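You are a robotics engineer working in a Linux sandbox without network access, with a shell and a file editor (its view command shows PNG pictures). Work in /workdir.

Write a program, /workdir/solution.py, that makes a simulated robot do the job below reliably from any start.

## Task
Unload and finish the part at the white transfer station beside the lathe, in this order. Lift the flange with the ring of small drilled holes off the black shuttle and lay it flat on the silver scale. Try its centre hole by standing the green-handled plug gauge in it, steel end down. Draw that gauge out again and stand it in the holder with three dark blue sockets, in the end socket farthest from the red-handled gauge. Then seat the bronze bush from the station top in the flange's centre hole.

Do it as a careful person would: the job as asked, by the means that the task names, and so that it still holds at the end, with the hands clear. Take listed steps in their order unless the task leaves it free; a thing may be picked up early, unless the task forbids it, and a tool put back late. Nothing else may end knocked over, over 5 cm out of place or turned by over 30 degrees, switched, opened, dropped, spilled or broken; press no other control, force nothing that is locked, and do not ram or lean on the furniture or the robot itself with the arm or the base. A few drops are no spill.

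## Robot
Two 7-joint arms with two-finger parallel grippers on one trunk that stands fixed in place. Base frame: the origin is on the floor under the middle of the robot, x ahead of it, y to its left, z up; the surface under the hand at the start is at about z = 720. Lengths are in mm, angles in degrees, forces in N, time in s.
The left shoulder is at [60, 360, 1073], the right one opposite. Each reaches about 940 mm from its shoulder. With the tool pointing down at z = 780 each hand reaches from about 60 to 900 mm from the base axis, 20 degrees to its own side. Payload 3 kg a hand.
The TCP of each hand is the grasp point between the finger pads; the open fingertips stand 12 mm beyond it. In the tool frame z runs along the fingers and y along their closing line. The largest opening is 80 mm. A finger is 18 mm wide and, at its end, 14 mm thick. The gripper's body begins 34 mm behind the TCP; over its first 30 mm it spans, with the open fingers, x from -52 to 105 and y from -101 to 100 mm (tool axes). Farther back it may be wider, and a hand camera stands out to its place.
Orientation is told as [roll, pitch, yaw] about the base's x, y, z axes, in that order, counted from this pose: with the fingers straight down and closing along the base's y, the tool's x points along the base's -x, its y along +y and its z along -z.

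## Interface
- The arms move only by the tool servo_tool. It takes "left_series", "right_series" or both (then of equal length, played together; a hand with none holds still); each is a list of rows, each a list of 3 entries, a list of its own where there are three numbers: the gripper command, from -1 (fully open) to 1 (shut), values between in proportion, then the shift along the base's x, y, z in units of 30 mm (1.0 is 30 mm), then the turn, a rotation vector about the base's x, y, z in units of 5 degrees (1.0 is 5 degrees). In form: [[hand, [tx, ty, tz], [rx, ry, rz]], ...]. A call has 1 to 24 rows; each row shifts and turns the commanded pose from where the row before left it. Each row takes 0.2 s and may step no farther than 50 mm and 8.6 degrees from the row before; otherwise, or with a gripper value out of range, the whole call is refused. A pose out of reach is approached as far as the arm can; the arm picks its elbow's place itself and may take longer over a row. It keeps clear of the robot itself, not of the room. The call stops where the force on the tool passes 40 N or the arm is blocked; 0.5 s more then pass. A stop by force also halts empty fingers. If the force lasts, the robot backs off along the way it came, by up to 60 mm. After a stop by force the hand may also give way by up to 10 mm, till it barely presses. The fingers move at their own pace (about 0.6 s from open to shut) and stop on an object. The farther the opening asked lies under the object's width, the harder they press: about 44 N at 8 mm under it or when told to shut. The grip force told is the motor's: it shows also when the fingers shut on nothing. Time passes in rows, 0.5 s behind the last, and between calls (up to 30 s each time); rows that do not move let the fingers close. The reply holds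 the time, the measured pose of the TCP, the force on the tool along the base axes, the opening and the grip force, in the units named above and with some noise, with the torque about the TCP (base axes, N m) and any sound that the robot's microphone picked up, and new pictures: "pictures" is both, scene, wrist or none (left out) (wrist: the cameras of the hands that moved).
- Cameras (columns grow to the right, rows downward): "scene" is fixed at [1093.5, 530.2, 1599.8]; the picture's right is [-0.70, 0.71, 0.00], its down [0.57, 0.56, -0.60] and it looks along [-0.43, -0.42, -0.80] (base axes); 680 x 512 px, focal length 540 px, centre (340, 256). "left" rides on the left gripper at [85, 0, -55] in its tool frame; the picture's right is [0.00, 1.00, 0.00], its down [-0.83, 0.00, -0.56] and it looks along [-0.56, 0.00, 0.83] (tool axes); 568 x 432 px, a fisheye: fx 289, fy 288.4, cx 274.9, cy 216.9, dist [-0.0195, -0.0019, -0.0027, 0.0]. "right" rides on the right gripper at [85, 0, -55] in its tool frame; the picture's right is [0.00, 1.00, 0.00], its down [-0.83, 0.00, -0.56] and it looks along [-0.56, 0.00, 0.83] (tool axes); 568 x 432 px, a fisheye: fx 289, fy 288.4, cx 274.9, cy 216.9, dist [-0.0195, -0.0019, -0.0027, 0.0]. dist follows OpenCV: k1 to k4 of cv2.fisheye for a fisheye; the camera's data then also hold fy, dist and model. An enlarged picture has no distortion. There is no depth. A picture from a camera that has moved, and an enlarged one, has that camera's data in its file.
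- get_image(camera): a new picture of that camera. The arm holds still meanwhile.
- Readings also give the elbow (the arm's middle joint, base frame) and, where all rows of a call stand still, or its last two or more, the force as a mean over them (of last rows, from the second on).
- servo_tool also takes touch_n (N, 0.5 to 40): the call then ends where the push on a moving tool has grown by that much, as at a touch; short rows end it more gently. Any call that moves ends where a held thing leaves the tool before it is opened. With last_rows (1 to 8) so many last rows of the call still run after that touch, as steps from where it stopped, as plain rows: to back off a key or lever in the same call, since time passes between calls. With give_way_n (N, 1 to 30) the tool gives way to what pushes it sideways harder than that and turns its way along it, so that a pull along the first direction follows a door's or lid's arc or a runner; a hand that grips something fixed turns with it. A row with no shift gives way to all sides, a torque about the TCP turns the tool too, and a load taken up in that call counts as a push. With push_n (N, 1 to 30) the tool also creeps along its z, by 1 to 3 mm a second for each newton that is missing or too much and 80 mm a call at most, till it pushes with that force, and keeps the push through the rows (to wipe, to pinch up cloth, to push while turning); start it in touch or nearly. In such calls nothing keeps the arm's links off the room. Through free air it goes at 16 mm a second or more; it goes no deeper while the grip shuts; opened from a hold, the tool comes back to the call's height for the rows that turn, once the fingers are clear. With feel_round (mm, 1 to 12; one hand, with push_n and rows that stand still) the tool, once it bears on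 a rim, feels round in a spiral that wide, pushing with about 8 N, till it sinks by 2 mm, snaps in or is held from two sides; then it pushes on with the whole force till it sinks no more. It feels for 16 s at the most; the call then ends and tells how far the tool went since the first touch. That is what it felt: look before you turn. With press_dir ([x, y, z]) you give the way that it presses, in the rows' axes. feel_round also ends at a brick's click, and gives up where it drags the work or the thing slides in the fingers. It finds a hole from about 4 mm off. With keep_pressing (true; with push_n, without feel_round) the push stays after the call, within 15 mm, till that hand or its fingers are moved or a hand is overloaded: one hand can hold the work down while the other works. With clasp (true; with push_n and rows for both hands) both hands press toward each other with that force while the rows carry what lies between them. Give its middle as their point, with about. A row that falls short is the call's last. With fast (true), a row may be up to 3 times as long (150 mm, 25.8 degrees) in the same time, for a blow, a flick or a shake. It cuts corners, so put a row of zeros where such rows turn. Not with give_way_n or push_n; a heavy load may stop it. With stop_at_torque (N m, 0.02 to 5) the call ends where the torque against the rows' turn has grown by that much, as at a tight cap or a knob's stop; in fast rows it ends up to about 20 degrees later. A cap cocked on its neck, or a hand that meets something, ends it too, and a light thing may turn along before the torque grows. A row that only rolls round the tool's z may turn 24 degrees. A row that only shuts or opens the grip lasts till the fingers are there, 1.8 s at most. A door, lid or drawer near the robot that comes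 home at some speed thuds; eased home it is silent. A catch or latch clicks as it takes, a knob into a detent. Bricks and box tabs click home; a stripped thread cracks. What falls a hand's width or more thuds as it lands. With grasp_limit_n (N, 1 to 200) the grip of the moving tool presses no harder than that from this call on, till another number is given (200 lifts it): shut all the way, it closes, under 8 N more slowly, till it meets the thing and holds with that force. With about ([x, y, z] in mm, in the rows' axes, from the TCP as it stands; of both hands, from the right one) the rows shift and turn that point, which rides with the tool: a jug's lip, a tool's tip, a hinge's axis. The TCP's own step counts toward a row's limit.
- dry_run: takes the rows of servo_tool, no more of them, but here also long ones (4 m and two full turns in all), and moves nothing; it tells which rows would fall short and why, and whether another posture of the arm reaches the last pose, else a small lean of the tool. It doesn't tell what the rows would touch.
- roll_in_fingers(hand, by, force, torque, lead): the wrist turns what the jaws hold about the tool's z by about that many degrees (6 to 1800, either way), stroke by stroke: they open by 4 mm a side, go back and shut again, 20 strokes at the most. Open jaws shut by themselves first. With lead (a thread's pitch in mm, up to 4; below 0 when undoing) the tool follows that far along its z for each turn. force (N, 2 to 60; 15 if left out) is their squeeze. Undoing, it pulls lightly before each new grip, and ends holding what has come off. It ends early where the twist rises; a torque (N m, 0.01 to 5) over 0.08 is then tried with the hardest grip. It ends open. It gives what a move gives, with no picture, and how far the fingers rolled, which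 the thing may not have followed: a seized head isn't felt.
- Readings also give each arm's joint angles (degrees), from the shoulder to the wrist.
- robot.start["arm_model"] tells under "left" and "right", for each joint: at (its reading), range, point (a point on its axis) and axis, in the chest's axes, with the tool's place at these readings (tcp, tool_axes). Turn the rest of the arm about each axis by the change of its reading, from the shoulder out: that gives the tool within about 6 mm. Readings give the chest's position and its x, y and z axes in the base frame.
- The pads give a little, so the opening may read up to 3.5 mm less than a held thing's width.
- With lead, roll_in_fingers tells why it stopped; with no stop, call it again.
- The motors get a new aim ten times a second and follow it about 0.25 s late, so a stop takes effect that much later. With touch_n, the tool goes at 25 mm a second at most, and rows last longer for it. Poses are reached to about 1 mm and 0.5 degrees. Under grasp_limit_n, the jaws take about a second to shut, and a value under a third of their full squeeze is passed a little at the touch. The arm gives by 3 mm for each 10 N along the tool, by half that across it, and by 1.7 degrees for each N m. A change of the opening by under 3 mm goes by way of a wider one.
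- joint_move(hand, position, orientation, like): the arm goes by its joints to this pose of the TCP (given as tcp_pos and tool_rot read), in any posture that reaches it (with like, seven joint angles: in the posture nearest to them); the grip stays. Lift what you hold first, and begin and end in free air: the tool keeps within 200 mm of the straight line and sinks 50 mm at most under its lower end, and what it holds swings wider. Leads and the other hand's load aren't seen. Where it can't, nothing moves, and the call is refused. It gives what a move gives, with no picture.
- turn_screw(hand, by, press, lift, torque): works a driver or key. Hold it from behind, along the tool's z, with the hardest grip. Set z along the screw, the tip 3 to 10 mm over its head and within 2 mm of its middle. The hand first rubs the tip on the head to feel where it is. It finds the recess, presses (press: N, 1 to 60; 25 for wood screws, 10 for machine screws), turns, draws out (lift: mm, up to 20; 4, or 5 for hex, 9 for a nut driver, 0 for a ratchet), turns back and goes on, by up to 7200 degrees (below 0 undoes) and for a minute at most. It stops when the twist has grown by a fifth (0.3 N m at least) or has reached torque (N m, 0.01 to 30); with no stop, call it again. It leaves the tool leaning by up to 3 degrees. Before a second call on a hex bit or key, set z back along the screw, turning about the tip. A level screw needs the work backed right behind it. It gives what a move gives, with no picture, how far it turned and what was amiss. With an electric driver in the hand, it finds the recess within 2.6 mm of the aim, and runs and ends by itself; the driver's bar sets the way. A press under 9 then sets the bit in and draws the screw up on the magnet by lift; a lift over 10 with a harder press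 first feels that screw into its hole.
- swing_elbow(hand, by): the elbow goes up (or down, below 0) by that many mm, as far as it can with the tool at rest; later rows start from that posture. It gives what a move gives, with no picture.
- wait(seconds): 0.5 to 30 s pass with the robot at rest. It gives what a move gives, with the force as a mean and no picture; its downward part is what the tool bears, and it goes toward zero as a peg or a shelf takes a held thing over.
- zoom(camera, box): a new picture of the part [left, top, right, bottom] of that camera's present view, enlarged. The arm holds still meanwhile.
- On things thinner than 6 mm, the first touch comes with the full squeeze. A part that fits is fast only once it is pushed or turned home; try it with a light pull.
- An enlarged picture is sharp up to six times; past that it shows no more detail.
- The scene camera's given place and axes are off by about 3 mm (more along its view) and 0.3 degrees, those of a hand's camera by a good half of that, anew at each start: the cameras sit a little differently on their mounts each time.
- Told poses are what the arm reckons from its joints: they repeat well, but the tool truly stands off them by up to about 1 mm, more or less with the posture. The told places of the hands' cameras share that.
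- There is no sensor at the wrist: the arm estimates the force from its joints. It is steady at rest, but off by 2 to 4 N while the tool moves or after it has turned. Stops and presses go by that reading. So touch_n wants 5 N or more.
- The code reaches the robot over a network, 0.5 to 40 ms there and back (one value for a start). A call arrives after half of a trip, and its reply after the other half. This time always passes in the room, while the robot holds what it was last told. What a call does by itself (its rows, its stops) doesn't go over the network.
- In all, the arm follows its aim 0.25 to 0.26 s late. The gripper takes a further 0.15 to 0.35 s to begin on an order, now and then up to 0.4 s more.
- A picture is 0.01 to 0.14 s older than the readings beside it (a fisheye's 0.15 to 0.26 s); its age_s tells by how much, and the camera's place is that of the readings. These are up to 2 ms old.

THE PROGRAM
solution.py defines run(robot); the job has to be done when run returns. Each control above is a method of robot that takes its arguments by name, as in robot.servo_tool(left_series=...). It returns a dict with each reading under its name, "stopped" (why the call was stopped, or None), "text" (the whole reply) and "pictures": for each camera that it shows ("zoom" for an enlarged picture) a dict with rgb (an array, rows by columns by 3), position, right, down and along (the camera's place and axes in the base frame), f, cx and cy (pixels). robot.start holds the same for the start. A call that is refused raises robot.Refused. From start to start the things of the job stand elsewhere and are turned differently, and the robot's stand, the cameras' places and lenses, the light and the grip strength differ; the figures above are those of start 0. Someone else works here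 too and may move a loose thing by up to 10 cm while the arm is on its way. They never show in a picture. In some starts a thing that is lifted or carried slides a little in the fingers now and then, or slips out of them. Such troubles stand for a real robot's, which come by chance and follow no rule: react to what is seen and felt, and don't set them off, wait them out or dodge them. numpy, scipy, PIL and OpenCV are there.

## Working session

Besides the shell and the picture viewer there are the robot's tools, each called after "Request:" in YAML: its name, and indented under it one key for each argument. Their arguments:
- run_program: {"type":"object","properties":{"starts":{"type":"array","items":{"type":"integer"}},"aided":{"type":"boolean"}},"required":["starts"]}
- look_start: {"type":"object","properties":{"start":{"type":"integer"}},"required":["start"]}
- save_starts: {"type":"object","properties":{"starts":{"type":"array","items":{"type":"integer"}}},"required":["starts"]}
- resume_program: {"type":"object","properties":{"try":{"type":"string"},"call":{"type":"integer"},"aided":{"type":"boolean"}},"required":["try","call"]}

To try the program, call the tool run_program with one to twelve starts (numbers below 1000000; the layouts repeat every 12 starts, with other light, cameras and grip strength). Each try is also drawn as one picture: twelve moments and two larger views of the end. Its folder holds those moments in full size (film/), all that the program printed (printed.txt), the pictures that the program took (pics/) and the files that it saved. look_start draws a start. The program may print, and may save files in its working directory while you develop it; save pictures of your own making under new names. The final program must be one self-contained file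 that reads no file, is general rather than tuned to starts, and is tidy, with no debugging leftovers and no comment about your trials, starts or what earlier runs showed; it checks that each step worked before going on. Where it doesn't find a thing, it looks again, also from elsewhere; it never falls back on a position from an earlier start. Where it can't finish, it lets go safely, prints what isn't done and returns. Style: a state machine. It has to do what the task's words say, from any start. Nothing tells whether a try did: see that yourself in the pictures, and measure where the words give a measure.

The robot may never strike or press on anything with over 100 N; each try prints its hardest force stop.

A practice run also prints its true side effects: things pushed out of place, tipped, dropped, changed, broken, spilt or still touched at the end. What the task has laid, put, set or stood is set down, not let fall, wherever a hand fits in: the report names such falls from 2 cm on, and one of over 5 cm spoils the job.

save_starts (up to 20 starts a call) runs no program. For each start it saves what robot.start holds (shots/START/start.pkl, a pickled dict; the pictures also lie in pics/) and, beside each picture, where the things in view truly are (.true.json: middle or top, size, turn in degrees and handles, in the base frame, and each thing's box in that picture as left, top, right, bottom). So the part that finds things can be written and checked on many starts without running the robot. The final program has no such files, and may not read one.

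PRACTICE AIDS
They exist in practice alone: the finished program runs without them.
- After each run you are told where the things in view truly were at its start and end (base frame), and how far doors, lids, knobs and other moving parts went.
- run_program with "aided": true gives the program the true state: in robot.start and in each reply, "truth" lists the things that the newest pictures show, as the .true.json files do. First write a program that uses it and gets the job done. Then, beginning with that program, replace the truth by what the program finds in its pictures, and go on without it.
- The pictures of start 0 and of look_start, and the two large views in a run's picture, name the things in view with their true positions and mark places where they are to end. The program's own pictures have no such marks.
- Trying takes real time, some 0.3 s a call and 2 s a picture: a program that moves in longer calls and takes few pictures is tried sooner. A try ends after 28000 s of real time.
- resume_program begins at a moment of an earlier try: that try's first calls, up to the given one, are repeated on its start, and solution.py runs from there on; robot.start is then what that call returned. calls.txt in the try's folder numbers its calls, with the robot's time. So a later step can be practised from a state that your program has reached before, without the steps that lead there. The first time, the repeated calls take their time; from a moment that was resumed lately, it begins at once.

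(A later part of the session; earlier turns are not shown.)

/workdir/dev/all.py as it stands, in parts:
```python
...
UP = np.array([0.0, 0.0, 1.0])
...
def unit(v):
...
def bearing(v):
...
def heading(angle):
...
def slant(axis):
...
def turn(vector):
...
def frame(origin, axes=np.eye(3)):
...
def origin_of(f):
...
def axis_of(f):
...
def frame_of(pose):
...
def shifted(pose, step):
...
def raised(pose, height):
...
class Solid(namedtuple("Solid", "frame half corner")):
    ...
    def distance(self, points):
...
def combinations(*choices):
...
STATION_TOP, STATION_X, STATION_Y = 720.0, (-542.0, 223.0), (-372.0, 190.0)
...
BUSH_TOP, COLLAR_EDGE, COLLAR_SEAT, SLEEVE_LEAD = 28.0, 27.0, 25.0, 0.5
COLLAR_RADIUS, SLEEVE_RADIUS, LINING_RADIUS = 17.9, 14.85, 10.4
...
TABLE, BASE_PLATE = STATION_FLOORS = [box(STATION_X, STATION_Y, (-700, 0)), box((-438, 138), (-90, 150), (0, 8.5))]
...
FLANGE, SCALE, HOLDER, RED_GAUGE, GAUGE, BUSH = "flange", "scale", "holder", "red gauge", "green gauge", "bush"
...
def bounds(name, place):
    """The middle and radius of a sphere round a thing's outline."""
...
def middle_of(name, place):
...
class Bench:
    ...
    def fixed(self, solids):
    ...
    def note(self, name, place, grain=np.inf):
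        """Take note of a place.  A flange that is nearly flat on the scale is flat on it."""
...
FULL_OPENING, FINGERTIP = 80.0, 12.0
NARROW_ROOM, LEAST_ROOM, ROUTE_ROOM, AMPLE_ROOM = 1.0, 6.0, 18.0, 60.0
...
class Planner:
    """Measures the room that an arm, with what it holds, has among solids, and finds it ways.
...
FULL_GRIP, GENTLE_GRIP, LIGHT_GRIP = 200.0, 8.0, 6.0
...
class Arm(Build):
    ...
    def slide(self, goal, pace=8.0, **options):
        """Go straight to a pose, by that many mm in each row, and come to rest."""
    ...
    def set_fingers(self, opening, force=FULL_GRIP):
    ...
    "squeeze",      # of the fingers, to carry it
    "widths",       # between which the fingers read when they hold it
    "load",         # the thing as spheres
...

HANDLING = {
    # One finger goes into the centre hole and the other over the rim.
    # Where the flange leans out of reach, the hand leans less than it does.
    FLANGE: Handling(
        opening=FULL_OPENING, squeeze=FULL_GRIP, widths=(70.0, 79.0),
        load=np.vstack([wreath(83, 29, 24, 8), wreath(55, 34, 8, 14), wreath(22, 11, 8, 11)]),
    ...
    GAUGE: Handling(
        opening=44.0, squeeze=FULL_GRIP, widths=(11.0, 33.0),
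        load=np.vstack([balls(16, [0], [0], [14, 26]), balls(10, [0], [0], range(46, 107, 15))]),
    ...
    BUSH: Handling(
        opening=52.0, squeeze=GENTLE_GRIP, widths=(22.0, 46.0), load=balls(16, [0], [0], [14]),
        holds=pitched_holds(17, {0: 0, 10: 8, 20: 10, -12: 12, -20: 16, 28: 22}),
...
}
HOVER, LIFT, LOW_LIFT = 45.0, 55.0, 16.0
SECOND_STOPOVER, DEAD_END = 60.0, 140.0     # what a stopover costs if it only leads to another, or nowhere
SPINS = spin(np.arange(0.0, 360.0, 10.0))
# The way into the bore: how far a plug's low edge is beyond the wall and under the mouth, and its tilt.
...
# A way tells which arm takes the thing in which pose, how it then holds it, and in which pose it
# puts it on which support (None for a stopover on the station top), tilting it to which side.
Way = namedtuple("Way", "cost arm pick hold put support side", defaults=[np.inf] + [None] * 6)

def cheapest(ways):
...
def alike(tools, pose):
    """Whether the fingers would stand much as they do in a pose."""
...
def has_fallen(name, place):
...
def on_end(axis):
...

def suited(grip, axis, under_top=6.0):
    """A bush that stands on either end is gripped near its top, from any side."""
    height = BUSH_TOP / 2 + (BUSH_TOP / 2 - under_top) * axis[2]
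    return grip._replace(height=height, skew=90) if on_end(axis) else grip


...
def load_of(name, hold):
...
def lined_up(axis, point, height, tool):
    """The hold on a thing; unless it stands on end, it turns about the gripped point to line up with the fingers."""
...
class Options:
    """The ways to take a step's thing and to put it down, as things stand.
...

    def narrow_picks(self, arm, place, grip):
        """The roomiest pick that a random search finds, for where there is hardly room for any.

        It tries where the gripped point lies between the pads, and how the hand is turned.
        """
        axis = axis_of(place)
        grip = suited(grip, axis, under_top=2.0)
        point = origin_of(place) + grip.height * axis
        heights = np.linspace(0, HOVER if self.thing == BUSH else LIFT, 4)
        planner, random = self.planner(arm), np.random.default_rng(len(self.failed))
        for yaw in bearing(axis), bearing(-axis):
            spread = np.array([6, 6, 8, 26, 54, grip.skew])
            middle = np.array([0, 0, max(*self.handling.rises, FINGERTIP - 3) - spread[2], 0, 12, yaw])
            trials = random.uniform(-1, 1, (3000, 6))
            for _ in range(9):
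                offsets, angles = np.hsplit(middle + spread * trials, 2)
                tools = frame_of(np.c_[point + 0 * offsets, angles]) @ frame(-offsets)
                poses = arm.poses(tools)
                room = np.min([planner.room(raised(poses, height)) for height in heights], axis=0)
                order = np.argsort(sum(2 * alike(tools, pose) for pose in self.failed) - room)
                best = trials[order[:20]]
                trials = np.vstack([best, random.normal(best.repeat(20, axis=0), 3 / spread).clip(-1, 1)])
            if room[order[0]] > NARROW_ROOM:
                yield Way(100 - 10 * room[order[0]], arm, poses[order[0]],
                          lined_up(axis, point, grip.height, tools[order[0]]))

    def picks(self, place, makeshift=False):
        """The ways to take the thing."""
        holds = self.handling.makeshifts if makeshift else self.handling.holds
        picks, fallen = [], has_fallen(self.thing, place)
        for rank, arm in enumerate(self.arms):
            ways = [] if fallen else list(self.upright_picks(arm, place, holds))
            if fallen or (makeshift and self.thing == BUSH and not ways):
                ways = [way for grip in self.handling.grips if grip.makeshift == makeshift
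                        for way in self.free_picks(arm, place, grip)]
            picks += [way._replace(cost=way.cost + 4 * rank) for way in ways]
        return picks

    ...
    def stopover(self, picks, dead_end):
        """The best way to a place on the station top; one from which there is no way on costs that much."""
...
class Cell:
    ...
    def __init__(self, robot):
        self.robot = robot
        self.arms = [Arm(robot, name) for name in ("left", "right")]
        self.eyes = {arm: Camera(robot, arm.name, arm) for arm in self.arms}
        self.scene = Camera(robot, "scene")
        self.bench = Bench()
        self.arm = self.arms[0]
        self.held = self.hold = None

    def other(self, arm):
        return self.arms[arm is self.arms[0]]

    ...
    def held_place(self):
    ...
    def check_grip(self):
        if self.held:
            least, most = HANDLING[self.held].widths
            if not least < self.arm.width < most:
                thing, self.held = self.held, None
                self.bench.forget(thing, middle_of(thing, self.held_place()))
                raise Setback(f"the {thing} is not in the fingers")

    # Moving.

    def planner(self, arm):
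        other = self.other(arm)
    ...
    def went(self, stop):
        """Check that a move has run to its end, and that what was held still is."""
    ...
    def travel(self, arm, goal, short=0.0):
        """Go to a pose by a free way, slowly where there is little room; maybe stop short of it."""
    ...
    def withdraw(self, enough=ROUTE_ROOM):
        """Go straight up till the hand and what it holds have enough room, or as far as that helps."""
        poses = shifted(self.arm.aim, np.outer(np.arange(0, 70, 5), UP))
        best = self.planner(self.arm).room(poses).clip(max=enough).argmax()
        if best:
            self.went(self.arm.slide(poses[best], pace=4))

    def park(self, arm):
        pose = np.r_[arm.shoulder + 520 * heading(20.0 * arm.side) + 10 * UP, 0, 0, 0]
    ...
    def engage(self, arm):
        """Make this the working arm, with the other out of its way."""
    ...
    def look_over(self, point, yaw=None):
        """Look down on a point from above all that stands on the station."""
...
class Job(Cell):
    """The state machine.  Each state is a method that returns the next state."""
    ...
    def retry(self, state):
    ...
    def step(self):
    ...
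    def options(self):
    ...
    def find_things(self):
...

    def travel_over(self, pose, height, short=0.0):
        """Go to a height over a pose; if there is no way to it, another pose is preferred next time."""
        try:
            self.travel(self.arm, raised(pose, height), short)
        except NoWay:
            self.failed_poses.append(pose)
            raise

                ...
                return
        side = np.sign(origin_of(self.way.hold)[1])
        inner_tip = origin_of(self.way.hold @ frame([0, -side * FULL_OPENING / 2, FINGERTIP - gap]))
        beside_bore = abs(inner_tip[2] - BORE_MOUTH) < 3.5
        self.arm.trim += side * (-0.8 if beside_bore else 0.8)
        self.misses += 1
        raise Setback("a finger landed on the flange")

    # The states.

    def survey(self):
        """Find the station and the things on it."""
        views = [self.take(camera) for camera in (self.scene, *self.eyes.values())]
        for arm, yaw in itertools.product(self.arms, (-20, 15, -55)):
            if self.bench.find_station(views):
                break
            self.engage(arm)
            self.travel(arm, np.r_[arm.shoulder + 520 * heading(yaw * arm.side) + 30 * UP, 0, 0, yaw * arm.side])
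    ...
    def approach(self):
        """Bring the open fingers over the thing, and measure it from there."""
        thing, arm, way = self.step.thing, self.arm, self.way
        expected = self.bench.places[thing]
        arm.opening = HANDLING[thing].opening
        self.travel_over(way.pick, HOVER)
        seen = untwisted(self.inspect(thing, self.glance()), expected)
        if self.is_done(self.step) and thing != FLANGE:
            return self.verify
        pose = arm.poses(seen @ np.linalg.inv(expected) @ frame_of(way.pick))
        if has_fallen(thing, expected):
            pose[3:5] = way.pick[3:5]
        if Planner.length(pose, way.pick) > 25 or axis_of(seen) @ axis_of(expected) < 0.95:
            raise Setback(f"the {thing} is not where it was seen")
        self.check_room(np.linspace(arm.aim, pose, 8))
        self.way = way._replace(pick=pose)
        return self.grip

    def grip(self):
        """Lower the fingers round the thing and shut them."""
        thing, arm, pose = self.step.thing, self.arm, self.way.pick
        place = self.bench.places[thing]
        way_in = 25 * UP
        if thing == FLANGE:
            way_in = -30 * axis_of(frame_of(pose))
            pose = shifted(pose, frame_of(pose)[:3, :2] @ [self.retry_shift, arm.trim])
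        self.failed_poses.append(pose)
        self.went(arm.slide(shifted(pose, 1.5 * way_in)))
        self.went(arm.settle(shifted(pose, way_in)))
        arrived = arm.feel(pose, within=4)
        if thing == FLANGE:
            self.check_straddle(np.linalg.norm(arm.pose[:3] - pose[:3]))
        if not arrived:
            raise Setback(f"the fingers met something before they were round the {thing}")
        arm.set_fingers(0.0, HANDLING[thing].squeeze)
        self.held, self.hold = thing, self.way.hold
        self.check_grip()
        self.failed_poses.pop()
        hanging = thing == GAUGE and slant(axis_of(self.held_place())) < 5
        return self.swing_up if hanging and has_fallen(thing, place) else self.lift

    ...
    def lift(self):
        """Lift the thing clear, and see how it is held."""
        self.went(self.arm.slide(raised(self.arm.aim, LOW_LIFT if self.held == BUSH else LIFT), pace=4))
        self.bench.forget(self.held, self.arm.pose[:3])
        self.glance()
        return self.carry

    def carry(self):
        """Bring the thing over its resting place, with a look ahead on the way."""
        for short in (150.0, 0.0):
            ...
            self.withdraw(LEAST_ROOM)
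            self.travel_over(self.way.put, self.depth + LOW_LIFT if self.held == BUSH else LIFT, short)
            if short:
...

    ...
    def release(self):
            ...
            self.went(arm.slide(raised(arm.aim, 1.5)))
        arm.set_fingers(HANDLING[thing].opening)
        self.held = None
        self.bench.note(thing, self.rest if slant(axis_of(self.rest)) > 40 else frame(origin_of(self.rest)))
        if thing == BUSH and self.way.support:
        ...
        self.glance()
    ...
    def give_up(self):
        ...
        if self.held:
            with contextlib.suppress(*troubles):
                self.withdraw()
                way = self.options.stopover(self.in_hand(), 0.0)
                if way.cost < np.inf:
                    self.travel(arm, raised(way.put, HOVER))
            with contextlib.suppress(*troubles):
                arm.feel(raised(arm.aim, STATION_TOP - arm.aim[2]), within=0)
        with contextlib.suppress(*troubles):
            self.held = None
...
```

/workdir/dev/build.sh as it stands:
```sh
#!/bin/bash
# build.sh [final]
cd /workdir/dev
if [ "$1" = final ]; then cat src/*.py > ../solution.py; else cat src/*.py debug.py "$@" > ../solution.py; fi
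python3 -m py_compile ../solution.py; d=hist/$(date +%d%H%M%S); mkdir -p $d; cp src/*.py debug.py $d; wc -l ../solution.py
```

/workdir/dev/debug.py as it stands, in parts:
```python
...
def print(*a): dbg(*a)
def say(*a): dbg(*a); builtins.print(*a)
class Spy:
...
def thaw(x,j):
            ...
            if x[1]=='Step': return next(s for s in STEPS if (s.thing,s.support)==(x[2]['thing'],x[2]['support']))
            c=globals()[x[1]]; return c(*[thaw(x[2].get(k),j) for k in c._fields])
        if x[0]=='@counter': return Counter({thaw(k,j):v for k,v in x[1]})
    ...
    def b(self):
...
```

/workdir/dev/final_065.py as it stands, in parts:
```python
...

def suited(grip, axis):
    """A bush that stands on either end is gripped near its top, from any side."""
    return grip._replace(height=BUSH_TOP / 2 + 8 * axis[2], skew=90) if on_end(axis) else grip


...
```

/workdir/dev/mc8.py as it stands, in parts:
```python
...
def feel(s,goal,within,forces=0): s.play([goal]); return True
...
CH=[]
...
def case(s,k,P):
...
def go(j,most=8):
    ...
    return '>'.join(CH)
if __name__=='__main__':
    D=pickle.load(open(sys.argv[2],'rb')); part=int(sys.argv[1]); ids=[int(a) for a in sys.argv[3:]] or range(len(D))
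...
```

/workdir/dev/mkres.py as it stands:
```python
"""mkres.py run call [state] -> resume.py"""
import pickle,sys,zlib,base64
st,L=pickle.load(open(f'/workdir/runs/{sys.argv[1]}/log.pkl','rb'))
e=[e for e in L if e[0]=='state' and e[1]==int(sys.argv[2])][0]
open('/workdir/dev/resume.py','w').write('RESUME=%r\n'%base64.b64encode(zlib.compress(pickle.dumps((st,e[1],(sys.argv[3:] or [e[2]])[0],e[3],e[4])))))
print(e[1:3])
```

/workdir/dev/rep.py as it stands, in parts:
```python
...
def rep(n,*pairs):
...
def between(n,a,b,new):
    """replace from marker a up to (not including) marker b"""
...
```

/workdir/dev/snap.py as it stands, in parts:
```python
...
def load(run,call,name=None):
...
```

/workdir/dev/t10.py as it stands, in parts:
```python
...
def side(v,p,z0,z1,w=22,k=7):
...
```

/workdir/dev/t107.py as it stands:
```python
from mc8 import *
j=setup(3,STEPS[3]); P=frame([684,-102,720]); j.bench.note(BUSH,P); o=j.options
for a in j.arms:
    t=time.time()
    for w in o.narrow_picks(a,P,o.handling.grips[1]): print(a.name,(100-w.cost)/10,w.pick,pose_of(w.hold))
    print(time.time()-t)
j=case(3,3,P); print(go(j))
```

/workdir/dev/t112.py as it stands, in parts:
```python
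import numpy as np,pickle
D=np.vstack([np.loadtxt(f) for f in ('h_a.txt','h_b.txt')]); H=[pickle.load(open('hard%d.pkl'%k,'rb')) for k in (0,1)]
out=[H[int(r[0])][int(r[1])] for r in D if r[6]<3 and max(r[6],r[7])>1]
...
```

```bash
cd /workdir/dev; cat > p1.py <<'EOF'
from rep import *
rep(80,'''        arm.opening = HANDLING[thing].opening
        self.travel_over(way.pick, HOVER)
''','''        arm.set_fingers(HANDLING[thing].opening)
        self.travel_over(way.pick, HOVER)
''','''    # The states.
''','''    def draw_aside(self):
        """Bring the bush out from under anything that it would be lifted against."""
        arm, solids = self.arm, self.bench.solids(BUSH)
        spans, bearings = combinations(range(0, 41, 8), range(0, 360, 15)).T
        steps = spans[:, None] * heading(bearings) + 1.5 * UP
        lifted = middle_of(BUSH, self.held_place()) + UP * LIFT + steps
        gaps = np.min([solid.distance(lifted) for solid in solids], axis=0) - COLLAR_RADIUS
        if gaps[0] < 1:
            planner = Planner(arm, solids, arm.width, load_of(BUSH, self.hold))
            room = np.array([planner.room(shifted(arm.aim, share * steps)) for share in np.linspace(0, 1, 8)])
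            free = room.min(axis=0) >= room[0].clip(max=LEAST_ROOM) - 2
            merits = np.where(free, np.minimum(gaps, room[-1]) - 0.1 * spans, -np.inf)
            self.went(arm.slide(shifted(arm.aim, steps[merits.argmax()]), pace=3))

    # The states.
''','''        """Lift the thing clear, and see how it is held."""
''','''        """Lift the thing clear, and see how it is held."""
        if self.held == BUSH:
            self.draw_aside()
''')
EOF
python3 p1.py; cat > t114.py <<'EOF'
from mc8 import *
d0=Job.draw_aside
def da(s):
    a=s.arm.aim; d0(s); d=(s.arm.aim-a)[:3]@s.bench.station[:3,:3]
    if np.abs(d).max()>0: CH.append('aside(%d;%d;r%d)'%(*d[:2],s.planner(s.arm).room(raised(s.arm.aim,16)[None])[0]))
Job.draw_aside=da
D=pickle.load(open(sys.argv[2],'rb')); part=int(sys.argv[1]); ids=[int(a) for a in sys.argv[3:]] or range(len(D))
for i in ids[part::2]:
    s,k,P=D[i]; t=time.time(); j=case(s,k,P); th=j.step.thing; c=go(j,3)
    print(i,s,*I(middle_of(th,np.linalg.inv(j.bench.station)@P))[:2],I(slant(axis_of(P))),c,'%.0f'%(time.time()-t),flush=True)
EOF
export OMP_NUM_THREADS=1 OPENBLAS_NUM_THREADS=1; python3 t114.py 0 tight.pkl > m_a.txt 2>&1 & python3 t114.py 1 tight.pkl > m_b.txt 2>&1; wait; cat m_a.txt m_b.txt | sort -n | awk '{printf "%s | ", $0} NR%2==0{print ""}'
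```

```text
0 0 -432 -259 0 aside(-10;-38;r15)>R>R>11>ok 56 | 1 0 -438 -257 0 aside(-10;-38;r15)>11>ok 33 | 
2 0 -280 -275 83 aside(11;20;r7)>85>11>ok 24 | 3 0 -360 -237 83 85>11>ok 29 | 
4 0 -264 -283 83 85>11>ok 25 | 5 0 -231 -299 83 85>22>ok 22 | 
6 2 -423 -226 0 0>ok 25 | 7 2 -405 -243 0 0>ok 26 | 
8 2 -427 -214 0 0>ok 22 | 9 2 -415 -221 0 0>ok 25 | 
10 2 -374 -252 0 11>ok 17 | 11 2 -414 -232 0 11>ok 24 | 
12 2 -401 -248 0 11>ok 22 | 13 2 -412 -226 0 0>ok 21 | 
14 2 -390 -254 0 0>ok 21 | 15 6 -369 -263 0 11>ok 30 | 
16 6 -380 -258 0 11>ok 31 | 17 6 -388 -252 0 11>ok 19 | 
18 6 -443 -226 0 aside(27;16;r15)>0>ok 22 | 19 6 -314 -232 83 aside(16;16;r11)>85>22>ok 25 | 
20 6 -350 -235 83 aside(-7;-2;r4)>11>ok 21 | 21 8 -201 -270 83 22>ok 16 | 
22 1 -418 -238 0 11>ok 16 | 23 1 -388 -254 0 0>ok 16 | 
24 1 -398 -246 0 11>ok 17 | 25 1 -431 -233 0 aside(23;6;r9)>11>ok 21 | 
26 1 -371 -238 83 85>0>0>ok 24 | 27 3 -387 -256 0 11>ok 20 | 
28 3 -414 -258 0 11>ok 17 | 29 3 -372 -262 0 11>ok 27 | 
30 3 -401 -250 0 11>ok 14 | 31 3 -289 -249 83 aside(10;38;r16)>85>11>ok 18 | 
32 7 -122 -144 83 85>11>ok 15 | 33 9 -399 -243 0 11>ok 15 | 
34 9 -442 -234 0 aside(30;8;r11)>0>ok 16 | 35 9 -386 -247 0 11>ok 14 | 
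36 11 -436 -251 0 aside(-10;-38;r15)>11>ok 15 | 37 11 -442 -232 0 aside(27;16;r15)>0>ok 16 | 
38 11 -444 -236 0 aside(34;20;r14)>0>ok 19 | 39 11 -432 -253 0 aside(-10;-38;r15)>11>ok 18 | 
40 11 -383 -253 0 11>ok 18 | 41 11 -378 -262 0 11>ok 29 | 
```

```bash
cd /workdir/dev; cat > p1.py <<'EOF'
from rep import *
rep(80,'''self.held_place()) + UP * LIFT + steps''','''self.held_place()) + UP * (LOW_LIFT + COLLAR_RADIUS) + steps''')
EOF
python3 p1.py; wc -l ../runs/067_start183/calls.txt; sed -n 392,396p ../runs/067_start183/calls.txt; python3 mkres.py 067_start183 63; cat > x15.py <<'EOF'
def stage(j,xy,aside):
    P=j.bench.station@frame([*xy,0]); o=j.options
    w=cheapest(w for a in j.arms for w in o.narrow_picks(a,P,o.handling.grips[1]))
    say('STAGE',xy,'room',(100-w.cost)/10,w.pick)
    if w.cost==np.inf: return False
    arm=w.arm; j.engage(arm); j.look_over(j.bench.last_seen[BUSH]); j.find_things(); here=j.bench.places[BUSH]
    if has_fallen(BUSH,here): return True
    poses=arm.poses(here@SPINS@w.hold); pl=j.options.planner(arm)
    room=np.min([pl.room(raised(poses,h)) for h in (0,22,45)],axis=0).clip(max=15)-0.01*np.abs(poses[:,5]-w.pick[5])
    j.way=Way(0,arm,poses[room.argmax()],w.hold); j.approach(); j.grip(); j.lift()
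    step=j.bench.station[:3,:3]@[*aside,1.5]
    j.travel(arm,raised(shifted(w.pick,step),25)); j.went(arm.slide(shifted(w.pick,step),pace=3)); j.went(arm.slide(raised(w.pick,1),pace=3))
    arm.set_fingers(52.); j.held=None; j.bench.note(BUSH,P); j.went(arm.slide(raised(arm.aim,45),pace=4)); j.park(arm); j.bench.missing.add(BUSH)
    return True
def takeout(j):
    state=j.locate; n=0; j.setbacks.clear(); j.failed_poses.clear()
    while n<5:
        try:
            nm=state.__name__; state=state()
            if nm=='release' or state.__name__ in('shift_grip','enter'): say('  OUT after',n,'setbacks',nm); return nm=='release'
        except (Setback,j.robot.Refused) as e: say('  Setback',e); n+=1; state=j.retry(j.recover)
    say('  FAILED')
def EXPERIMENT(j):
    Options.to_support_=Options.to_support
    Options.best_way=lambda s,picks,dead_end=np.inf: s.stopover(sorted(picks,key=lambda p:p.cost)[:20],dead_end) if picks else Way()
    for xy,aside in (((-401,-250),(0,0)),((-442,-232),(27,16)),((-414,-240),(0,0)),((-432,-255),(-10,-38)),((-372,-263),(0,0))):
        try:
            if not stage(j,xy,aside): continue
        except Setback as e: say('  staging:',e); j.withdraw()
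        if j.held: j.locate,l=j.carry,j.locate
        else: l=j.locate
        ok=takeout(j); j.locate=l
        if not ok: break
EOF
bash build.sh resume.py x15.py
```

```text
481 ../runs/067_start183/calls.txt
392 961.6 s servo_tool
393 964.3 s servo_tool
394 964.3 s get_image
395 967.0 s servo_tool
396 968.7 s servo_tool
(63, 'locate')
2367 ../solution.py
```

Request:
resume_program:
  try: "067_start183"
  call: 394
  aided: true

```text
start 183: the program ran to its end; ended at 1298 s after 215 calls; force stops 0; side effects: none; picture: runs/068_start183/film.png
truly, at the start (base frame, mm): drilled flange middle [771.0, 346.0, 798.0], turned -45.0 degrees; parts scale middle [875.0, 97.0, 729.0], turned 8.0 degrees; green plug gauge middle [356.0, 23.0, 777.0], turned 120.0 degrees; drilled flange bore top [774.0, 343.0, 783.0], turned 11.0 degrees; left gauge socket top [480.0, -86.0, 728.0], turned -45.0 degrees; bronze bush middle [733.0, -176.0, 734.0], turned -73.0 degrees; red plug gauge middle [562.0, -168.0, 785.0], turned -46.0 degrees; gauge holder middle [521.0, -127.0, 736.0], turned -45.0 degrees; shuttle middle [770.0, 347.0, 757.0], slid to 0.0 (shut 0.0, open 340.0); parts scale tare button middle [942.0, 19.0, 739.0], slid to -0.0 (shut 0.0, open 2.0)
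truly, at the end (base frame, mm): drilled flange middle [863.0, 104.0, 754.0], turned 74.0 degrees; parts scale middle [875.0, 97.0, 729.0], turned 8.0 degrees; drilled flange bore top [863.0, 104.0, 738.0], turned 129.0 degrees; bronze bush middle [679.0, 30.0, 734.0], turned 114.0 degrees; gauge holder middle [521.0, -127.0, 736.0], turned -45.0 degrees; red plug gauge middle [562.0, -168.0, 785.0], turned -46.0 degrees; parts scale tare button middle [942.0, 19.0, 739.0], slid to -0.0 (shut 0.0, open 2.0); shuttle middle [770.0, 347.0, 757.0], slid to 0.0 (shut 0.0, open 340.0); socket middle [310.0, 56.0, 734.0], turned -45.0 degrees
truly, parts that move: shuttle slides from 0 (shut) to 340 (open) mm: 0 at the start, 0 to 0 on the way, 0 at the end; parts scale tare button slides from 0 (shut) to 2 (open) mm: -0 at the start, -0 to -0 on the way, -0 at the end; shuttle valve turns from -40 (shut) to 40 (open) degrees: -40 at the start, -40 to -40 on the way, -40 at the end; station air cock turns from 0 (shut) to 90 (open) degrees: 90 at the start, 90 to 90 on the way, 90 at the end
STAGE (-401, -250) room 3.2993154180946647 [ 664.1 -100.5  747.8  -26.   -29.1  -34.8]
  staging: there is too little room at the bush
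  OUT after 0 setbacks release
STAGE (-442, -232) room 3.3641731504145556 [ 623.9 -117.   747.9  -26.   -29.9  -41.2]
  staging: there is too little room at the bush
  OUT after 0 setbacks release
STAGE (-414, -240) room 4.5993913446234025 [ 639.1 -109.6  751.3  -12.8  -32.4  -48.3]
  staging: the bush is not in the fingers
  OUT after 0 setbacks release
STAGE (-432, -255) room 3.302423393190156 [ 653.2 -148.5  747.8  -26.   -30.   170.3]
  staging: there is too little room at the bush
  OUT after 0 setbacks release
STAGE (-372, -263) room 2.6690484201653817 [ 692.8 -110.2  751.9  -22.9   60.6  -90.5]
  staging: there is too little room at the bush
  OUT after 0 setbacks release
cpu 60 {} []
```

```bash
cd /workdir/dev; grep -E "STAGE|OUT|Setback|staging|TRUTH|leant|stopped|inspect|grasp_limit|FAILED" ../runs/068_start183/dbg.txt | cut -c1-170 | head -70
```

```text
STAGE (-401, -250) room 3.2993154180946647 [ 664.1 -100.5  747.8  -26.   -29.1  -34.8]
    inspect #82 bush [699.5   8.7 734. ] tilt 0.0 err [0.5 1.7 0. ] true tilt 0 [0.98]
  staging: there is too little room at the bush
    inspect #87 bush [700.8   7.9 734. ] tilt 0.0 err [1.8 0.9 0. ] true tilt 0 [0.99]
      #92 left grasp_limit_n=8.0 [ 700.7    8.2  736.1    0.   -11.8 -104.7] F [-0.3  0.4  1.6] w 29.8  
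      #108 left touch_n=10 [ 679.3   28.6  735.7   -0.1  -12.1 -110.1] F [ 0.6  0.1 -0.3] w 29.8 stopped in row 6 (left hand): the force on the tool changed by as much as
  OUT after 0 setbacks release
STAGE (-442, -232) room 3.3641731504145556 [ 623.9 -117.   747.9  -26.   -29.9  -41.2]
    inspect #117 bush [681.3  28.7 734. ] tilt 0.0 err [2.3 1.7 0. ] true tilt 0 [0.97]
  staging: there is too little room at the bush
    inspect #125 bush [679.3  28.2 734. ] tilt 0.0 err [0.3 1.2 0. ] true tilt 0 [0.99]
      #131 left grasp_limit_n=8.0 [679.6  27.9 737.2   0.    0.  -29.3] F [-0.5  0.1 -1.3] w 29.8  
      #146 left touch_n=10 [680.7  27.5 736.3   0.   -0.2 -29.9] F [ 1.1  0.7 -2.8] w 29.8 stopped in row 7 (left hand): the force on the tool changed by as much as was a
  OUT after 0 setbacks release
STAGE (-414, -240) room 4.5993913446234025 [ 639.1 -109.6  751.3  -12.8  -32.4  -48.3]
    inspect #155 bush [682.4  29.  734. ] tilt 0.0 err [2.4 2.  0. ] true tilt 0 [0.97]
      TRUTH moved bronze bush [680.0, 27.0, 734.0] -> [676.0, 30.0, 734.0] tilt 0
      #160 left grasp_limit_n=8.0 [ 683.4   40.6  751.2  -12.8  -32.5 -113. ] F [-0.9  1.4  0.2] w 35.0  
      #161 left  [ 683.4   40.7  757.6  -12.7  -32.5 -113. ] F [-0.2  2.9  5.6] w 25.1 stopped in row 4 (left hand): the held thing left the tool; the commanded pose is n
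  staging: the bush is not in the fingers
    inspect #170 bush [665.5  23.7 734. ] tilt 0.0 err [0.5 0.7 0. ] true tilt 0 [0.99]
      #176 left grasp_limit_n=8.0 [665.9  24.2 737.4   0.    0.  -44.8] F [ 0.5 -0.2  0.4] w 29.8  
      #191 left touch_n=10 [680.8  27.5 735.5   0.   -0.3 -40.2] F [-0.1 -0.6 -1.7] w 29.8 stopped in row 7 (left hand): the force on the tool changed by as much as was a
  OUT after 0 setbacks release
STAGE (-432, -255) room 3.302423393190156 [ 653.2 -148.5  747.8  -26.   -30.   170.3]
    inspect #212 bush [682.5  28.1 734. ] tilt 0.0 err [1.5 0.1 0. ] true tilt 0 [0.96]
  staging: there is too little room at the bush
    inspect #217 bush [682.1  26.7 734. ] tilt 0.0 err [ 1.1 -1.3  0. ] true tilt 0 [0.99]
      #223 right grasp_limit_n=8.0 [681.1  26.7 736.    0.1  -0.1 -30.2] F [-1.3  0.3  0.4] w 29.8  
      #239 right touch_n=10 [680.7  30.1 734.8   0.   -0.1 -30.3] F [0.3 1.2 0.5] w 29.8 stopped in row 6 (right hand): the force on the tool changed by as much as was as
  OUT after 0 setbacks release
STAGE (-372, -263) room 2.6690484201653817 [ 692.8 -110.2  751.9  -22.9   60.6  -90.5]
    inspect #250 bush [679.2  30.5 734. ] tilt 0.0 err [0.2 0.5 0. ] true tilt 0 [1.0]
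  staging: there is too little room at the bush
    inspect #255 bush [680.   29.6 734. ] tilt 0.0 err [ 1.  -0.4  0. ] true tilt 0 [0.99]
      #260 right grasp_limit_n=8.0 [679.7  29.3 736.8   0.    0.2 -30.1] F [ 0.5 -0.9  0.4] w 29.8  
      #275 right touch_n=10 [680.5  30.3 736.1  -0.1   0.2 -30.1] F [ 0.  -0.3 -1.5] w 29.8 stopped in row 5 (right hand): the force on the tool changed by as much as was
  OUT after 0 setbacks release
```

```bash
cd /workdir/dev; cat > t115.py <<'EOF'
"""room of narrow pick variants with both contacts on the pads"""
from mc8 import *
def variant(o,arm,place,mode,lim):
    axis=axis_of(place)
    planner,random=o.planner(arm),np.random.default_rng(0); out=-99
    for yaw in bearing(axis),bearing(-axis):
        middle=np.array([0,0,lim[1]-8,0,12,yaw,20]); spread=np.array([lim[0],6,8,26,54,90,6]); N,it=3000,9
        trials=random.uniform(-1,1,(N,7))
        for _ in range(it):
            v=middle+spread*trials; point=origin_of(place)+v[:,6:]*UP
            tools=frame_of(np.c_[point,v[:,3:6]])@frame(-v[:,:3])
            h=unit(tools[:,:3,1]*[1,1,0]); reach=COLLAR_RADIUS*np.abs(np.einsum('ni,nij->nj',h,tools[:,:3,:3]))
            over=np.maximum(np.abs(v[:,0])+reach[:,0]-lim[0],v[:,2]+reach[:,2]-lim[1]).clip(0)
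            poses=arm.poses(tools)
            if mode=='axis': ways=[poses,raised(poses,4)]+[shifted(poses,-h*axis_of(tools)) for h in (22,45)]
            else: ways=[raised(poses,h) for h in np.linspace(0,HOVER,4)]
            room=np.min([planner.room(p) for p in ways],axis=0)-3*over; order=np.argsort(-room); b=trials[order[:20]]
            trials=np.vstack([b,random.normal(b.repeat(20,axis=0),2/spread).clip(-1,1)])
        out=max(out,room[order[0]])
    return out
if __name__=='__main__':
  part=int(sys.argv[1])
  D=np.vstack([np.loadtxt(f) for f in ('h_a.txt','h_b.txt')]); H=[pickle.load(open('hard%d.pkl'%k,'rb')) for k in (0,1)]
  for r in D[(D[:,5]<10)&(D[:,6]<3)][part::2]:
    s,k,P=H[int(r[0])][int(r[1])]; j=case(s,k,P); o=j.options
    q=[max(variant(o,a,P,*m) for a in j.arms) for m in (('up',(6,9)),('axis',(6,9)),('axis',(5,7)))]
    print(*r[2:5].astype(int),*r[6:],*np.round(q,1),flush=True)
EOF
export OMP_NUM_THREADS=1 OPENBLAS_NUM_THREADS=1; python3 t115.py 0 > m_a.txt & python3 t115.py 1 > m_b.txt; wait
python3 - <<'EOF'
import numpy as np
D=np.vstack([np.loadtxt(f) for f in ('m_a.txt','m_b.txt')]); print(len(D))
for t in (-1,0,1,3): print('room<',t,dict(zip('old loose looseaxis up axis axis57'.split(),(D[:,3:]<t).sum(0).tolist())),'up|axis',(D[:,6:8].max(1)<t).sum())
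EOF
```

```text
46
room< -1 {'old': 23, 'loose': 6, 'looseaxis': 2, 'up': 15, 'axis': 6, 'axis57': 10} up|axis 6
room< 0 {'old': 34, 'loose': 11, 'looseaxis': 5, 'up': 21, 'axis': 9, 'axis57': 14} up|axis 9
room< 1 {'old': 39, 'loose': 12, 'looseaxis': 7, 'up': 30, 'axis': 14, 'axis57': 21} up|axis 14
room< 3 {'old': 46, 'loose': 27, 'looseaxis': 18, 'up': 39, 'axis': 28, 'axis57': 31} up|axis 28
```

```bash
cd /workdir/dev; cat > p1.py <<'EOF'
from rep import *
between(70,'    def narrow_picks(','    def picks(','''    def rubbing(self, place, outs):
        """By how much the thing would crowd its neighbours on each of these ways out."""
        middle, radius = bounds(self.thing, place)
        points = middle + np.linspace(0, HOVER, 8)[:, None, None] * outs
        gaps = [solid.distance(points) for solid in self.bench.solids(self.thing) + self.bench.fixed([BASE_PLATE])]
        return np.max([gap[0].clip(max=radius) - 1 - gap.min(axis=0) for gap in gaps], axis=0).clip(0)

    def narrow_picks(self, arm, place, grip):
        """The roomiest picks that a random search finds, for where there is hardly room for any.

        It varies where the pads meet the thing and how the hand is turned; a bush may also be drawn out aslant.
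        """
        axis = axis_of(place)
        grip = suited(grip, axis)
        deepest = max(*self.handling.rises, FINGERTIP - 3)
        spread = np.array([PAD_SPAN, 6, 8, 26, 54, grip.skew, 4 * on_end(axis), 87 * (self.thing == BUSH)])
        planner, random = self.planner(arm), np.random.default_rng(len(self.failed))
        for yaw in bearing(axis), bearing(-axis):
            middle = np.array([0, 0, deepest - 8, 0, 12, yaw, grip.height, 0])
            trials = random.uniform(-1, 1, (5000, len(spread)))
            for scatter in np.geomspace(0.15, 0.03, 14):
                offsets, angles, heights, leans = np.hsplit(middle + spread * trials, (3, 6, 7))
                points = origin_of(place) + heights * axis
                tools = frame_of(np.c_[points, angles]) @ frame(-offsets)
                poses, across = arm.poses(tools), unit(tools[:, :3, 1] * [1, 1, 0])
                outs = turn(leans * across) @ UP
                # A hand that is rolled meets an upright bush with one pad farther out than the other.
                stagger = on_end(axis) * COLLAR_RADIUS * np.abs(across[:, None] @ tools[:, :3, :3])[:, 0]
                off_pad = np.maximum(np.abs(offsets[:, 0]) + stagger[:, 0] - PAD_SPAN,
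                                     offsets[:, 2] + stagger[:, 2] - deepest).clip(0)
                spans = np.linspace(0, max(HOVER, self.handling.lift), 4)
                room = np.min([planner.room(shifted(poses, span * outs)) for span in spans], axis=0)
                room -= 3 * (off_pad + (self.thing == BUSH) * self.rubbing(place, outs))
                order = np.argsort(sum(2 * alike(tools, pose) for pose in self.failed) - room)
                best = trials[order[:20]]
                trials = np.vstack([best, random.normal(best.repeat(20, axis=0), scatter * SCATTERS).clip(-1, 1)])
            k = order[0]
            if room[k] > NARROW_ROOM:
                hold = lined_up(axis, points[k], heights[k], tools[k])
                yield Way(100 - 10 * room[k], arm, poses[k], hold, out=outs[k])

''')
rep(70,'''def suited(grip, axis, under_top=6.0):
    """A bush that stands on either end is gripped near its top, from any side."""
    height = BUSH_TOP / 2 + (BUSH_TOP / 2 - under_top) * axis[2]
    return grip._replace(height=height, skew=90) if on_end(axis) else grip
''','''def suited(grip, axis):
    """A bush that stands on either end is gripped near its top, from any side."""
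    return grip._replace(height=BUSH_TOP / 2 + 8 * axis[2], skew=90) if on_end(axis) else grip
''','''    "widths",       # between''','''    "lift",         # by which it is first raised
    "widths",       # between''',
'opening=FULL_OPENING, squeeze=FULL_GRIP, widths','opening=FULL_OPENING, squeeze=FULL_GRIP, lift=LIFT, widths',
'opening=44.0, squeeze=FULL_GRIP, widths','opening=44.0, squeeze=FULL_GRIP, lift=LIFT, widths',
'opening=52.0, squeeze=GENTLE_GRIP, widths','opening=52.0, squeeze=GENTLE_GRIP, lift=LOW_LIFT, widths',
'''HOVER, LIFT, LOW_LIFT = 45.0, 55.0, 16.0
''','''PAD_SPAN = 6.0                              # how far off their middle line the pads still hold
SCATTERS = np.array([3, 3, 3, 1, 0.6, 0.5, 3, 1.5])
''',
'HANDLING = {\n','HOVER, LIFT, LOW_LIFT = 45.0, 55.0, 16.0\nHANDLING = {\n',
'''tilting it to which side.
Way = namedtuple("Way", "cost arm pick hold put support side", defaults=[np.inf] + [None] * 6)''',
'''tilting it to which side;
# also in which direction the hand leaves the pick.
Way = namedtuple("Way", "cost arm pick hold put support side out", defaults=[np.inf, *[None] * 6, UP])''')
between(80,'    def draw_aside(','    # The states.','')
rep(80,'''        if self.held == BUSH:
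            self.draw_aside()
        self.went(self.arm.slide(raised(self.arm.aim, LOW_LIFT if self.held == BUSH else LIFT), pace=4))
''','''        height = HANDLING[self.held].lift
        span = min(height / self.out[2], max(height, HOVER))
        self.went(self.arm.slide(shifted(self.arm.aim, span * self.out), pace=4))
        self.out = UP
''','''        self.held = self.hold = None

''','''        self.held = self.hold = None
        self.out = UP       # the direction in which the working hand gets clear

''','''        """Go straight up till the hand and what it holds have enough room, or as far as that helps."""
        poses = shifted(self.arm.aim, np.outer(np.arange(0, 70, 5), UP))
''','''        """Go straight out till the hand and what it holds have enough room, or as far as that helps."""
        poses = shifted(self.arm.aim, np.outer(np.arange(0, 70, 5), self.out))
''','''            self.went(self.arm.slide(poses[best], pace=4))
''','''            self.went(self.arm.slide(poses[best], pace=4))
        self.out = UP
''','''    def travel_over(self, pose, height, short=0.0):
        """Go to a height over a pose; if there is no way to it, another pose is preferred next time."""
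        try:
            self.travel(self.arm, raised(pose, height), short)
''','''    def travel_near(self, pose, offset, short=0.0):
        """Go to an offset from a pose; if there is no way to it, another pose is preferred next time."""
        try:
            self.travel(self.arm, shifted(pose, offset), short)
''','self.travel_over(way.pick, HOVER)','self.travel_near(way.pick, HOVER * way.out)',
'self.travel_over(self.way.put, self.depth + LOW_LIFT if self.held == BUSH else LIFT, short)',
'self.travel_near(self.way.put, UP * (self.depth + LOW_LIFT if self.held == BUSH else LIFT), short)',
'''        way_in = 25 * UP
''','''        self.out = self.way.out
        way_in = 25 * self.out
''','''            with contextlib.suppress(*troubles):
                arm.feel(raised(arm.aim, STATION_TOP - arm.aim[2]), within=0)
        with contextlib.suppress(*troubles):
            self.held = None
            arm.set_fingers(max(arm.opening, HANDLING[self.step.thing].opening))
            arm.slide(raised(arm.aim, HOVER), pace=5)
            self.park(arm)
''','''        if self.held:
            with contextlib.suppress(*troubles):
                arm.feel(raised(arm.aim, STATION_TOP - arm.aim[2]), within=0)
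            self.bench.note(self.held, self.held_place())
            self.held = None
        with contextlib.suppress(*troubles):
            arm.set_fingers(max(arm.opening, HANDLING[self.step.thing].opening))
            self.withdraw()
            self.park(arm)
''')
EOF
python3 p1.py; sed -i 's/return c(\*\[thaw(x\[2\].get(k),j) for k in c._fields\])/return c(**{k:thaw(v,j) for k,v in x[2].items() if k in c._fields})/' debug.py
cat > t116.py <<'EOF'
from mc8 import *
lib.NARROW_ROOM=-99
part=int(sys.argv[1])
D=np.vstack([np.loadtxt(f) for f in ('h_a.txt','h_b.txt')]); H=[pickle.load(open('hard%d.pkl'%k,'rb')) for k in (0,1)]
for r in D[D[:,6]<3][part::2]:
    s,k,P=H[int(r[0])][int(r[1])]; j=case(s,k,P); o=j.options; t=time.time()
    w=cheapest(w for a in j.arms for w in o.narrow_picks(a,P,o.handling.grips[1]))
    print(*r[2:6].astype(int),r[6],'%.1f'%((100-w.cost)/10),*I(w.pick[3:]),I(slant(w.out)),'%.0f'%(time.time()-t),flush=True)
EOF
cp m_a.txt v_a.txt; cp m_b.txt v_b.txt; python3 t107.py
export OMP_NUM_THREADS=1 OPENBLAS_NUM_THREADS=1; timeout 520 python3 t116.py 0 > m_a.txt & timeout 520 python3 t116.py 1 > m_b.txt; wait
cat > t117.py <<'EOF'
import numpy as np
D=np.vstack([np.loadtxt(f) for f in ('m_a.txt','m_b.txt')]); print(len(D),'time',D[:,-1].mean())
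for nm,E in (('moved',D[D[:,3]<10]),('fallen',D[D[:,3]>10])):
    print(nm,len(E),[(t,(E[:,4:6]<t).sum(0).tolist()) for t in (-1,0,1,3)])
EOF
python3 t117.py
```

```text
3.277388334274292
right 4.795066371820953 [ 684. -114.  746.   -0.   56.  -64.] [11. -6. 26. -0. 56. -0.]
3.2207422256469727
11>ok
67 time 6.746268656716418
moved 46 [(-1, [23, 3]), (0, [34, 7]), (1, [39, 16]), (3, [46, 25])]
fallen 21 [(-1, [9, 5]), (0, [9, 6]), (1, [11, 8]), (3, [21, 11])]
```

```bash
cd /workdir/dev; cat > t114.py <<'EOF'
from mc8 import *
g0=Job.grip
def grip(s):
    if s.way.cost>45: CH.append('(%d;%d;o%d)'%(*s.way.pick[3:5],slant(s.way.out)))
    return g0(s)
Job.grip=grip
D=pickle.load(open(sys.argv[2],'rb')); part=int(sys.argv[1]); ids=[int(a) for a in sys.argv[3:]] or range(len(D))
for i in ids[part::2]:
    s,k,P=D[i]; t=time.time(); j=case(s,k,P); th=j.step.thing; c=go(j,3)
    print(i,s,*I(middle_of(th,np.linalg.inv(j.bench.station)@P))[:2],I(slant(axis_of(P))),c,'%.0f'%(time.time()-t),flush=True)
EOF
export OMP_NUM_THREADS=1 OPENBLAS_NUM_THREADS=1; python3 t114.py 0 tight.pkl > m_a.txt 2>&1 & python3 t114.py 1 tight.pkl > m_b.txt 2>&1; wait; cat m_a.txt m_b.txt | sort -n | awk '{printf "%s | ", $0} NR%2==0{print ""}'; bash build.sh fresh.py
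```

```text
Still running in the background as job /tmp/bash_jobs.1000/9a58f164d8f8 (pid 18963).
```

```bash
cat /tmp/bash_jobs.1000/9a58f164d8f8/stdout
```

```text
0 0 -432 -259 0 (0;60;o47)>11>(0;20;o0)>ok 26 | 1 0 -438 -257 0 (1;60;o45)>11>(0;20;o0)>ok 24 | 
2 0 -280 -275 83 (-26;12;o0)>85>(0;-15;o0)>11>ok 27 | 3 0 -360 -237 83 (-4;19;o80)>85>(0;-15;o0)>11>ok 32 | 
4 0 -264 -283 83 (-8;25;o0)>85>(0;-27;o0)>11>ok 25 | 5 0 -231 -299 83 (-25;14;o17)>85>(0;-15;o0)>11>ok 23 | 
6 2 -423 -226 0 (16;55;o56)>0>ok 23 | 7 2 -405 -243 0 (3;63;o37)>11>ok 24 | 
8 2 -427 -214 0 R>(26;36;o84)>0>ok 60 | 9 2 -415 -221 0 0>ok 25 | 
10 2 -374 -252 0 N>N>X 38 | 11 2 -414 -232 0 (4;61;o30)>0>ok 25 | 
12 2 -401 -248 0 (0;49;o86)>11>ok 22 | 13 2 -412 -226 0 0>ok 23 | 
14 2 -390 -254 0 (1;47;o81)>0>ok 23 | 15 6 -369 -263 0 (0;57;o58)>11>ok 29 | 
16 6 -380 -258 0 (11;53;o86)>R>0>ok 38 | 17 6 -388 -252 0 (2;53;o81)>R>R>0>ok 47 | 
18 6 -443 -226 0 R>R>R>R>X 142 | 19 6 -314 -232 83 (-25;48;o11)>100>(0;-15;o0)>11>ok 38 | 
20 6 -350 -235 83 (12;-14;o26)>11>ok 24 | 21 8 -201 -270 83 (26;0;o37)>22>ok 25 | 
22 1 -418 -238 0 N>N>X 34 | 23 1 -388 -254 0 (1;45;o82)>0>ok 31 | 
24 1 -398 -246 0 (0;53;o86)>11>ok 19 | 25 1 -431 -233 0 R>N>N>X 75 | 
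26 1 -371 -238 83 (6;24;o84)>85>(0;30;o0)>0>(0;-19;o0)>0>ok 28 | 27 3 -387 -256 0 0>ok 24 | 
28 3 -414 -258 0 (-1;54;o70)>0>ok 21 | 29 3 -372 -262 0 (0;55;o78)>11>ok 23 | 
30 3 -401 -250 0 (2;49;o70)>11>ok 22 | 31 3 -289 -249 83 (-14;11;o3)>85>(0;-15;o0)>11>ok 25 | 
32 7 -122 -144 83 (-13;35;o72)>85>(0;-15;o0)>11>ok 25 | 33 9 -399 -243 0 (-17;-26;o17)>11>ok 22 | 
34 9 -442 -234 0 N>N>X 38 | 35 9 -386 -247 0 (0;55;o77)>11>ok 23 | 
36 11 -436 -251 0 N>N>X 31 | 37 11 -442 -232 0 N>N>X 32 | 
38 11 -444 -236 0 N>N>X 33 | 39 11 -432 -253 0 (0;63;o75)>11>ok 18 | 
40 11 -383 -253 0 (13;52;o77)>0>ok 24 | 41 11 -378 -262 0 (0;50;o85)>0>ok 20 | 
2363 ../solution.py
```

Request:
resume_program:
  try: "065_start183"
  call: 327
  aided: true

```text
start 183: the program ran to its end; ended at 1106 s after 149 calls; force stops 0; side effects: none; picture: runs/069_start183/film.png
truly, at the start (base frame, mm): drilled flange middle [771.0, 346.0, 798.0], turned -45.0 degrees; parts scale middle [875.0, 97.0, 729.0], turned 8.0 degrees; green plug gauge middle [356.0, 23.0, 777.0], turned 120.0 degrees; drilled flange bore top [774.0, 343.0, 783.0], turned 11.0 degrees; left gauge socket top [480.0, -86.0, 728.0], turned -45.0 degrees; bronze bush middle [733.0, -176.0, 734.0], turned -73.0 degrees; red plug gauge middle [562.0, -168.0, 785.0], turned -46.0 degrees; gauge holder middle [521.0, -127.0, 736.0], turned -45.0 degrees; shuttle middle [770.0, 347.0, 757.0], slid to 0.0 (shut 0.0, open 340.0); parts scale tare button middle [942.0, 19.0, 739.0], slid to -0.0 (shut 0.0, open 2.0)
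truly, at the end (base frame, mm): drilled flange middle [862.0, 99.0, 754.0], turned 74.0 degrees; parts scale middle [875.0, 97.0, 729.0], turned 8.0 degrees; green plug gauge middle [481.0, -85.0, 785.0], turned 25.0 degrees; drilled flange bore top [862.0, 99.0, 738.0], turned 129.0 degrees; left gauge socket top [480.0, -86.0, 728.0], turned -45.0 degrees; bronze bush middle [862.0, 99.0, 753.0], turned -128.0 degrees; shuttle middle [770.0, 347.0, 757.0], slid to 0.0 (shut 0.0, open 340.0)
truly, parts that move: shuttle slides from 0 (shut) to 340 (open) mm: 0 at the start, 0 to 0 on the way, 0 at the end; parts scale tare button slides from 0 (shut) to 2 (open) mm: -0 at the start, -0 to -0 on the way, -0 at the end
cpu 56 {} ['The job is done.']
```

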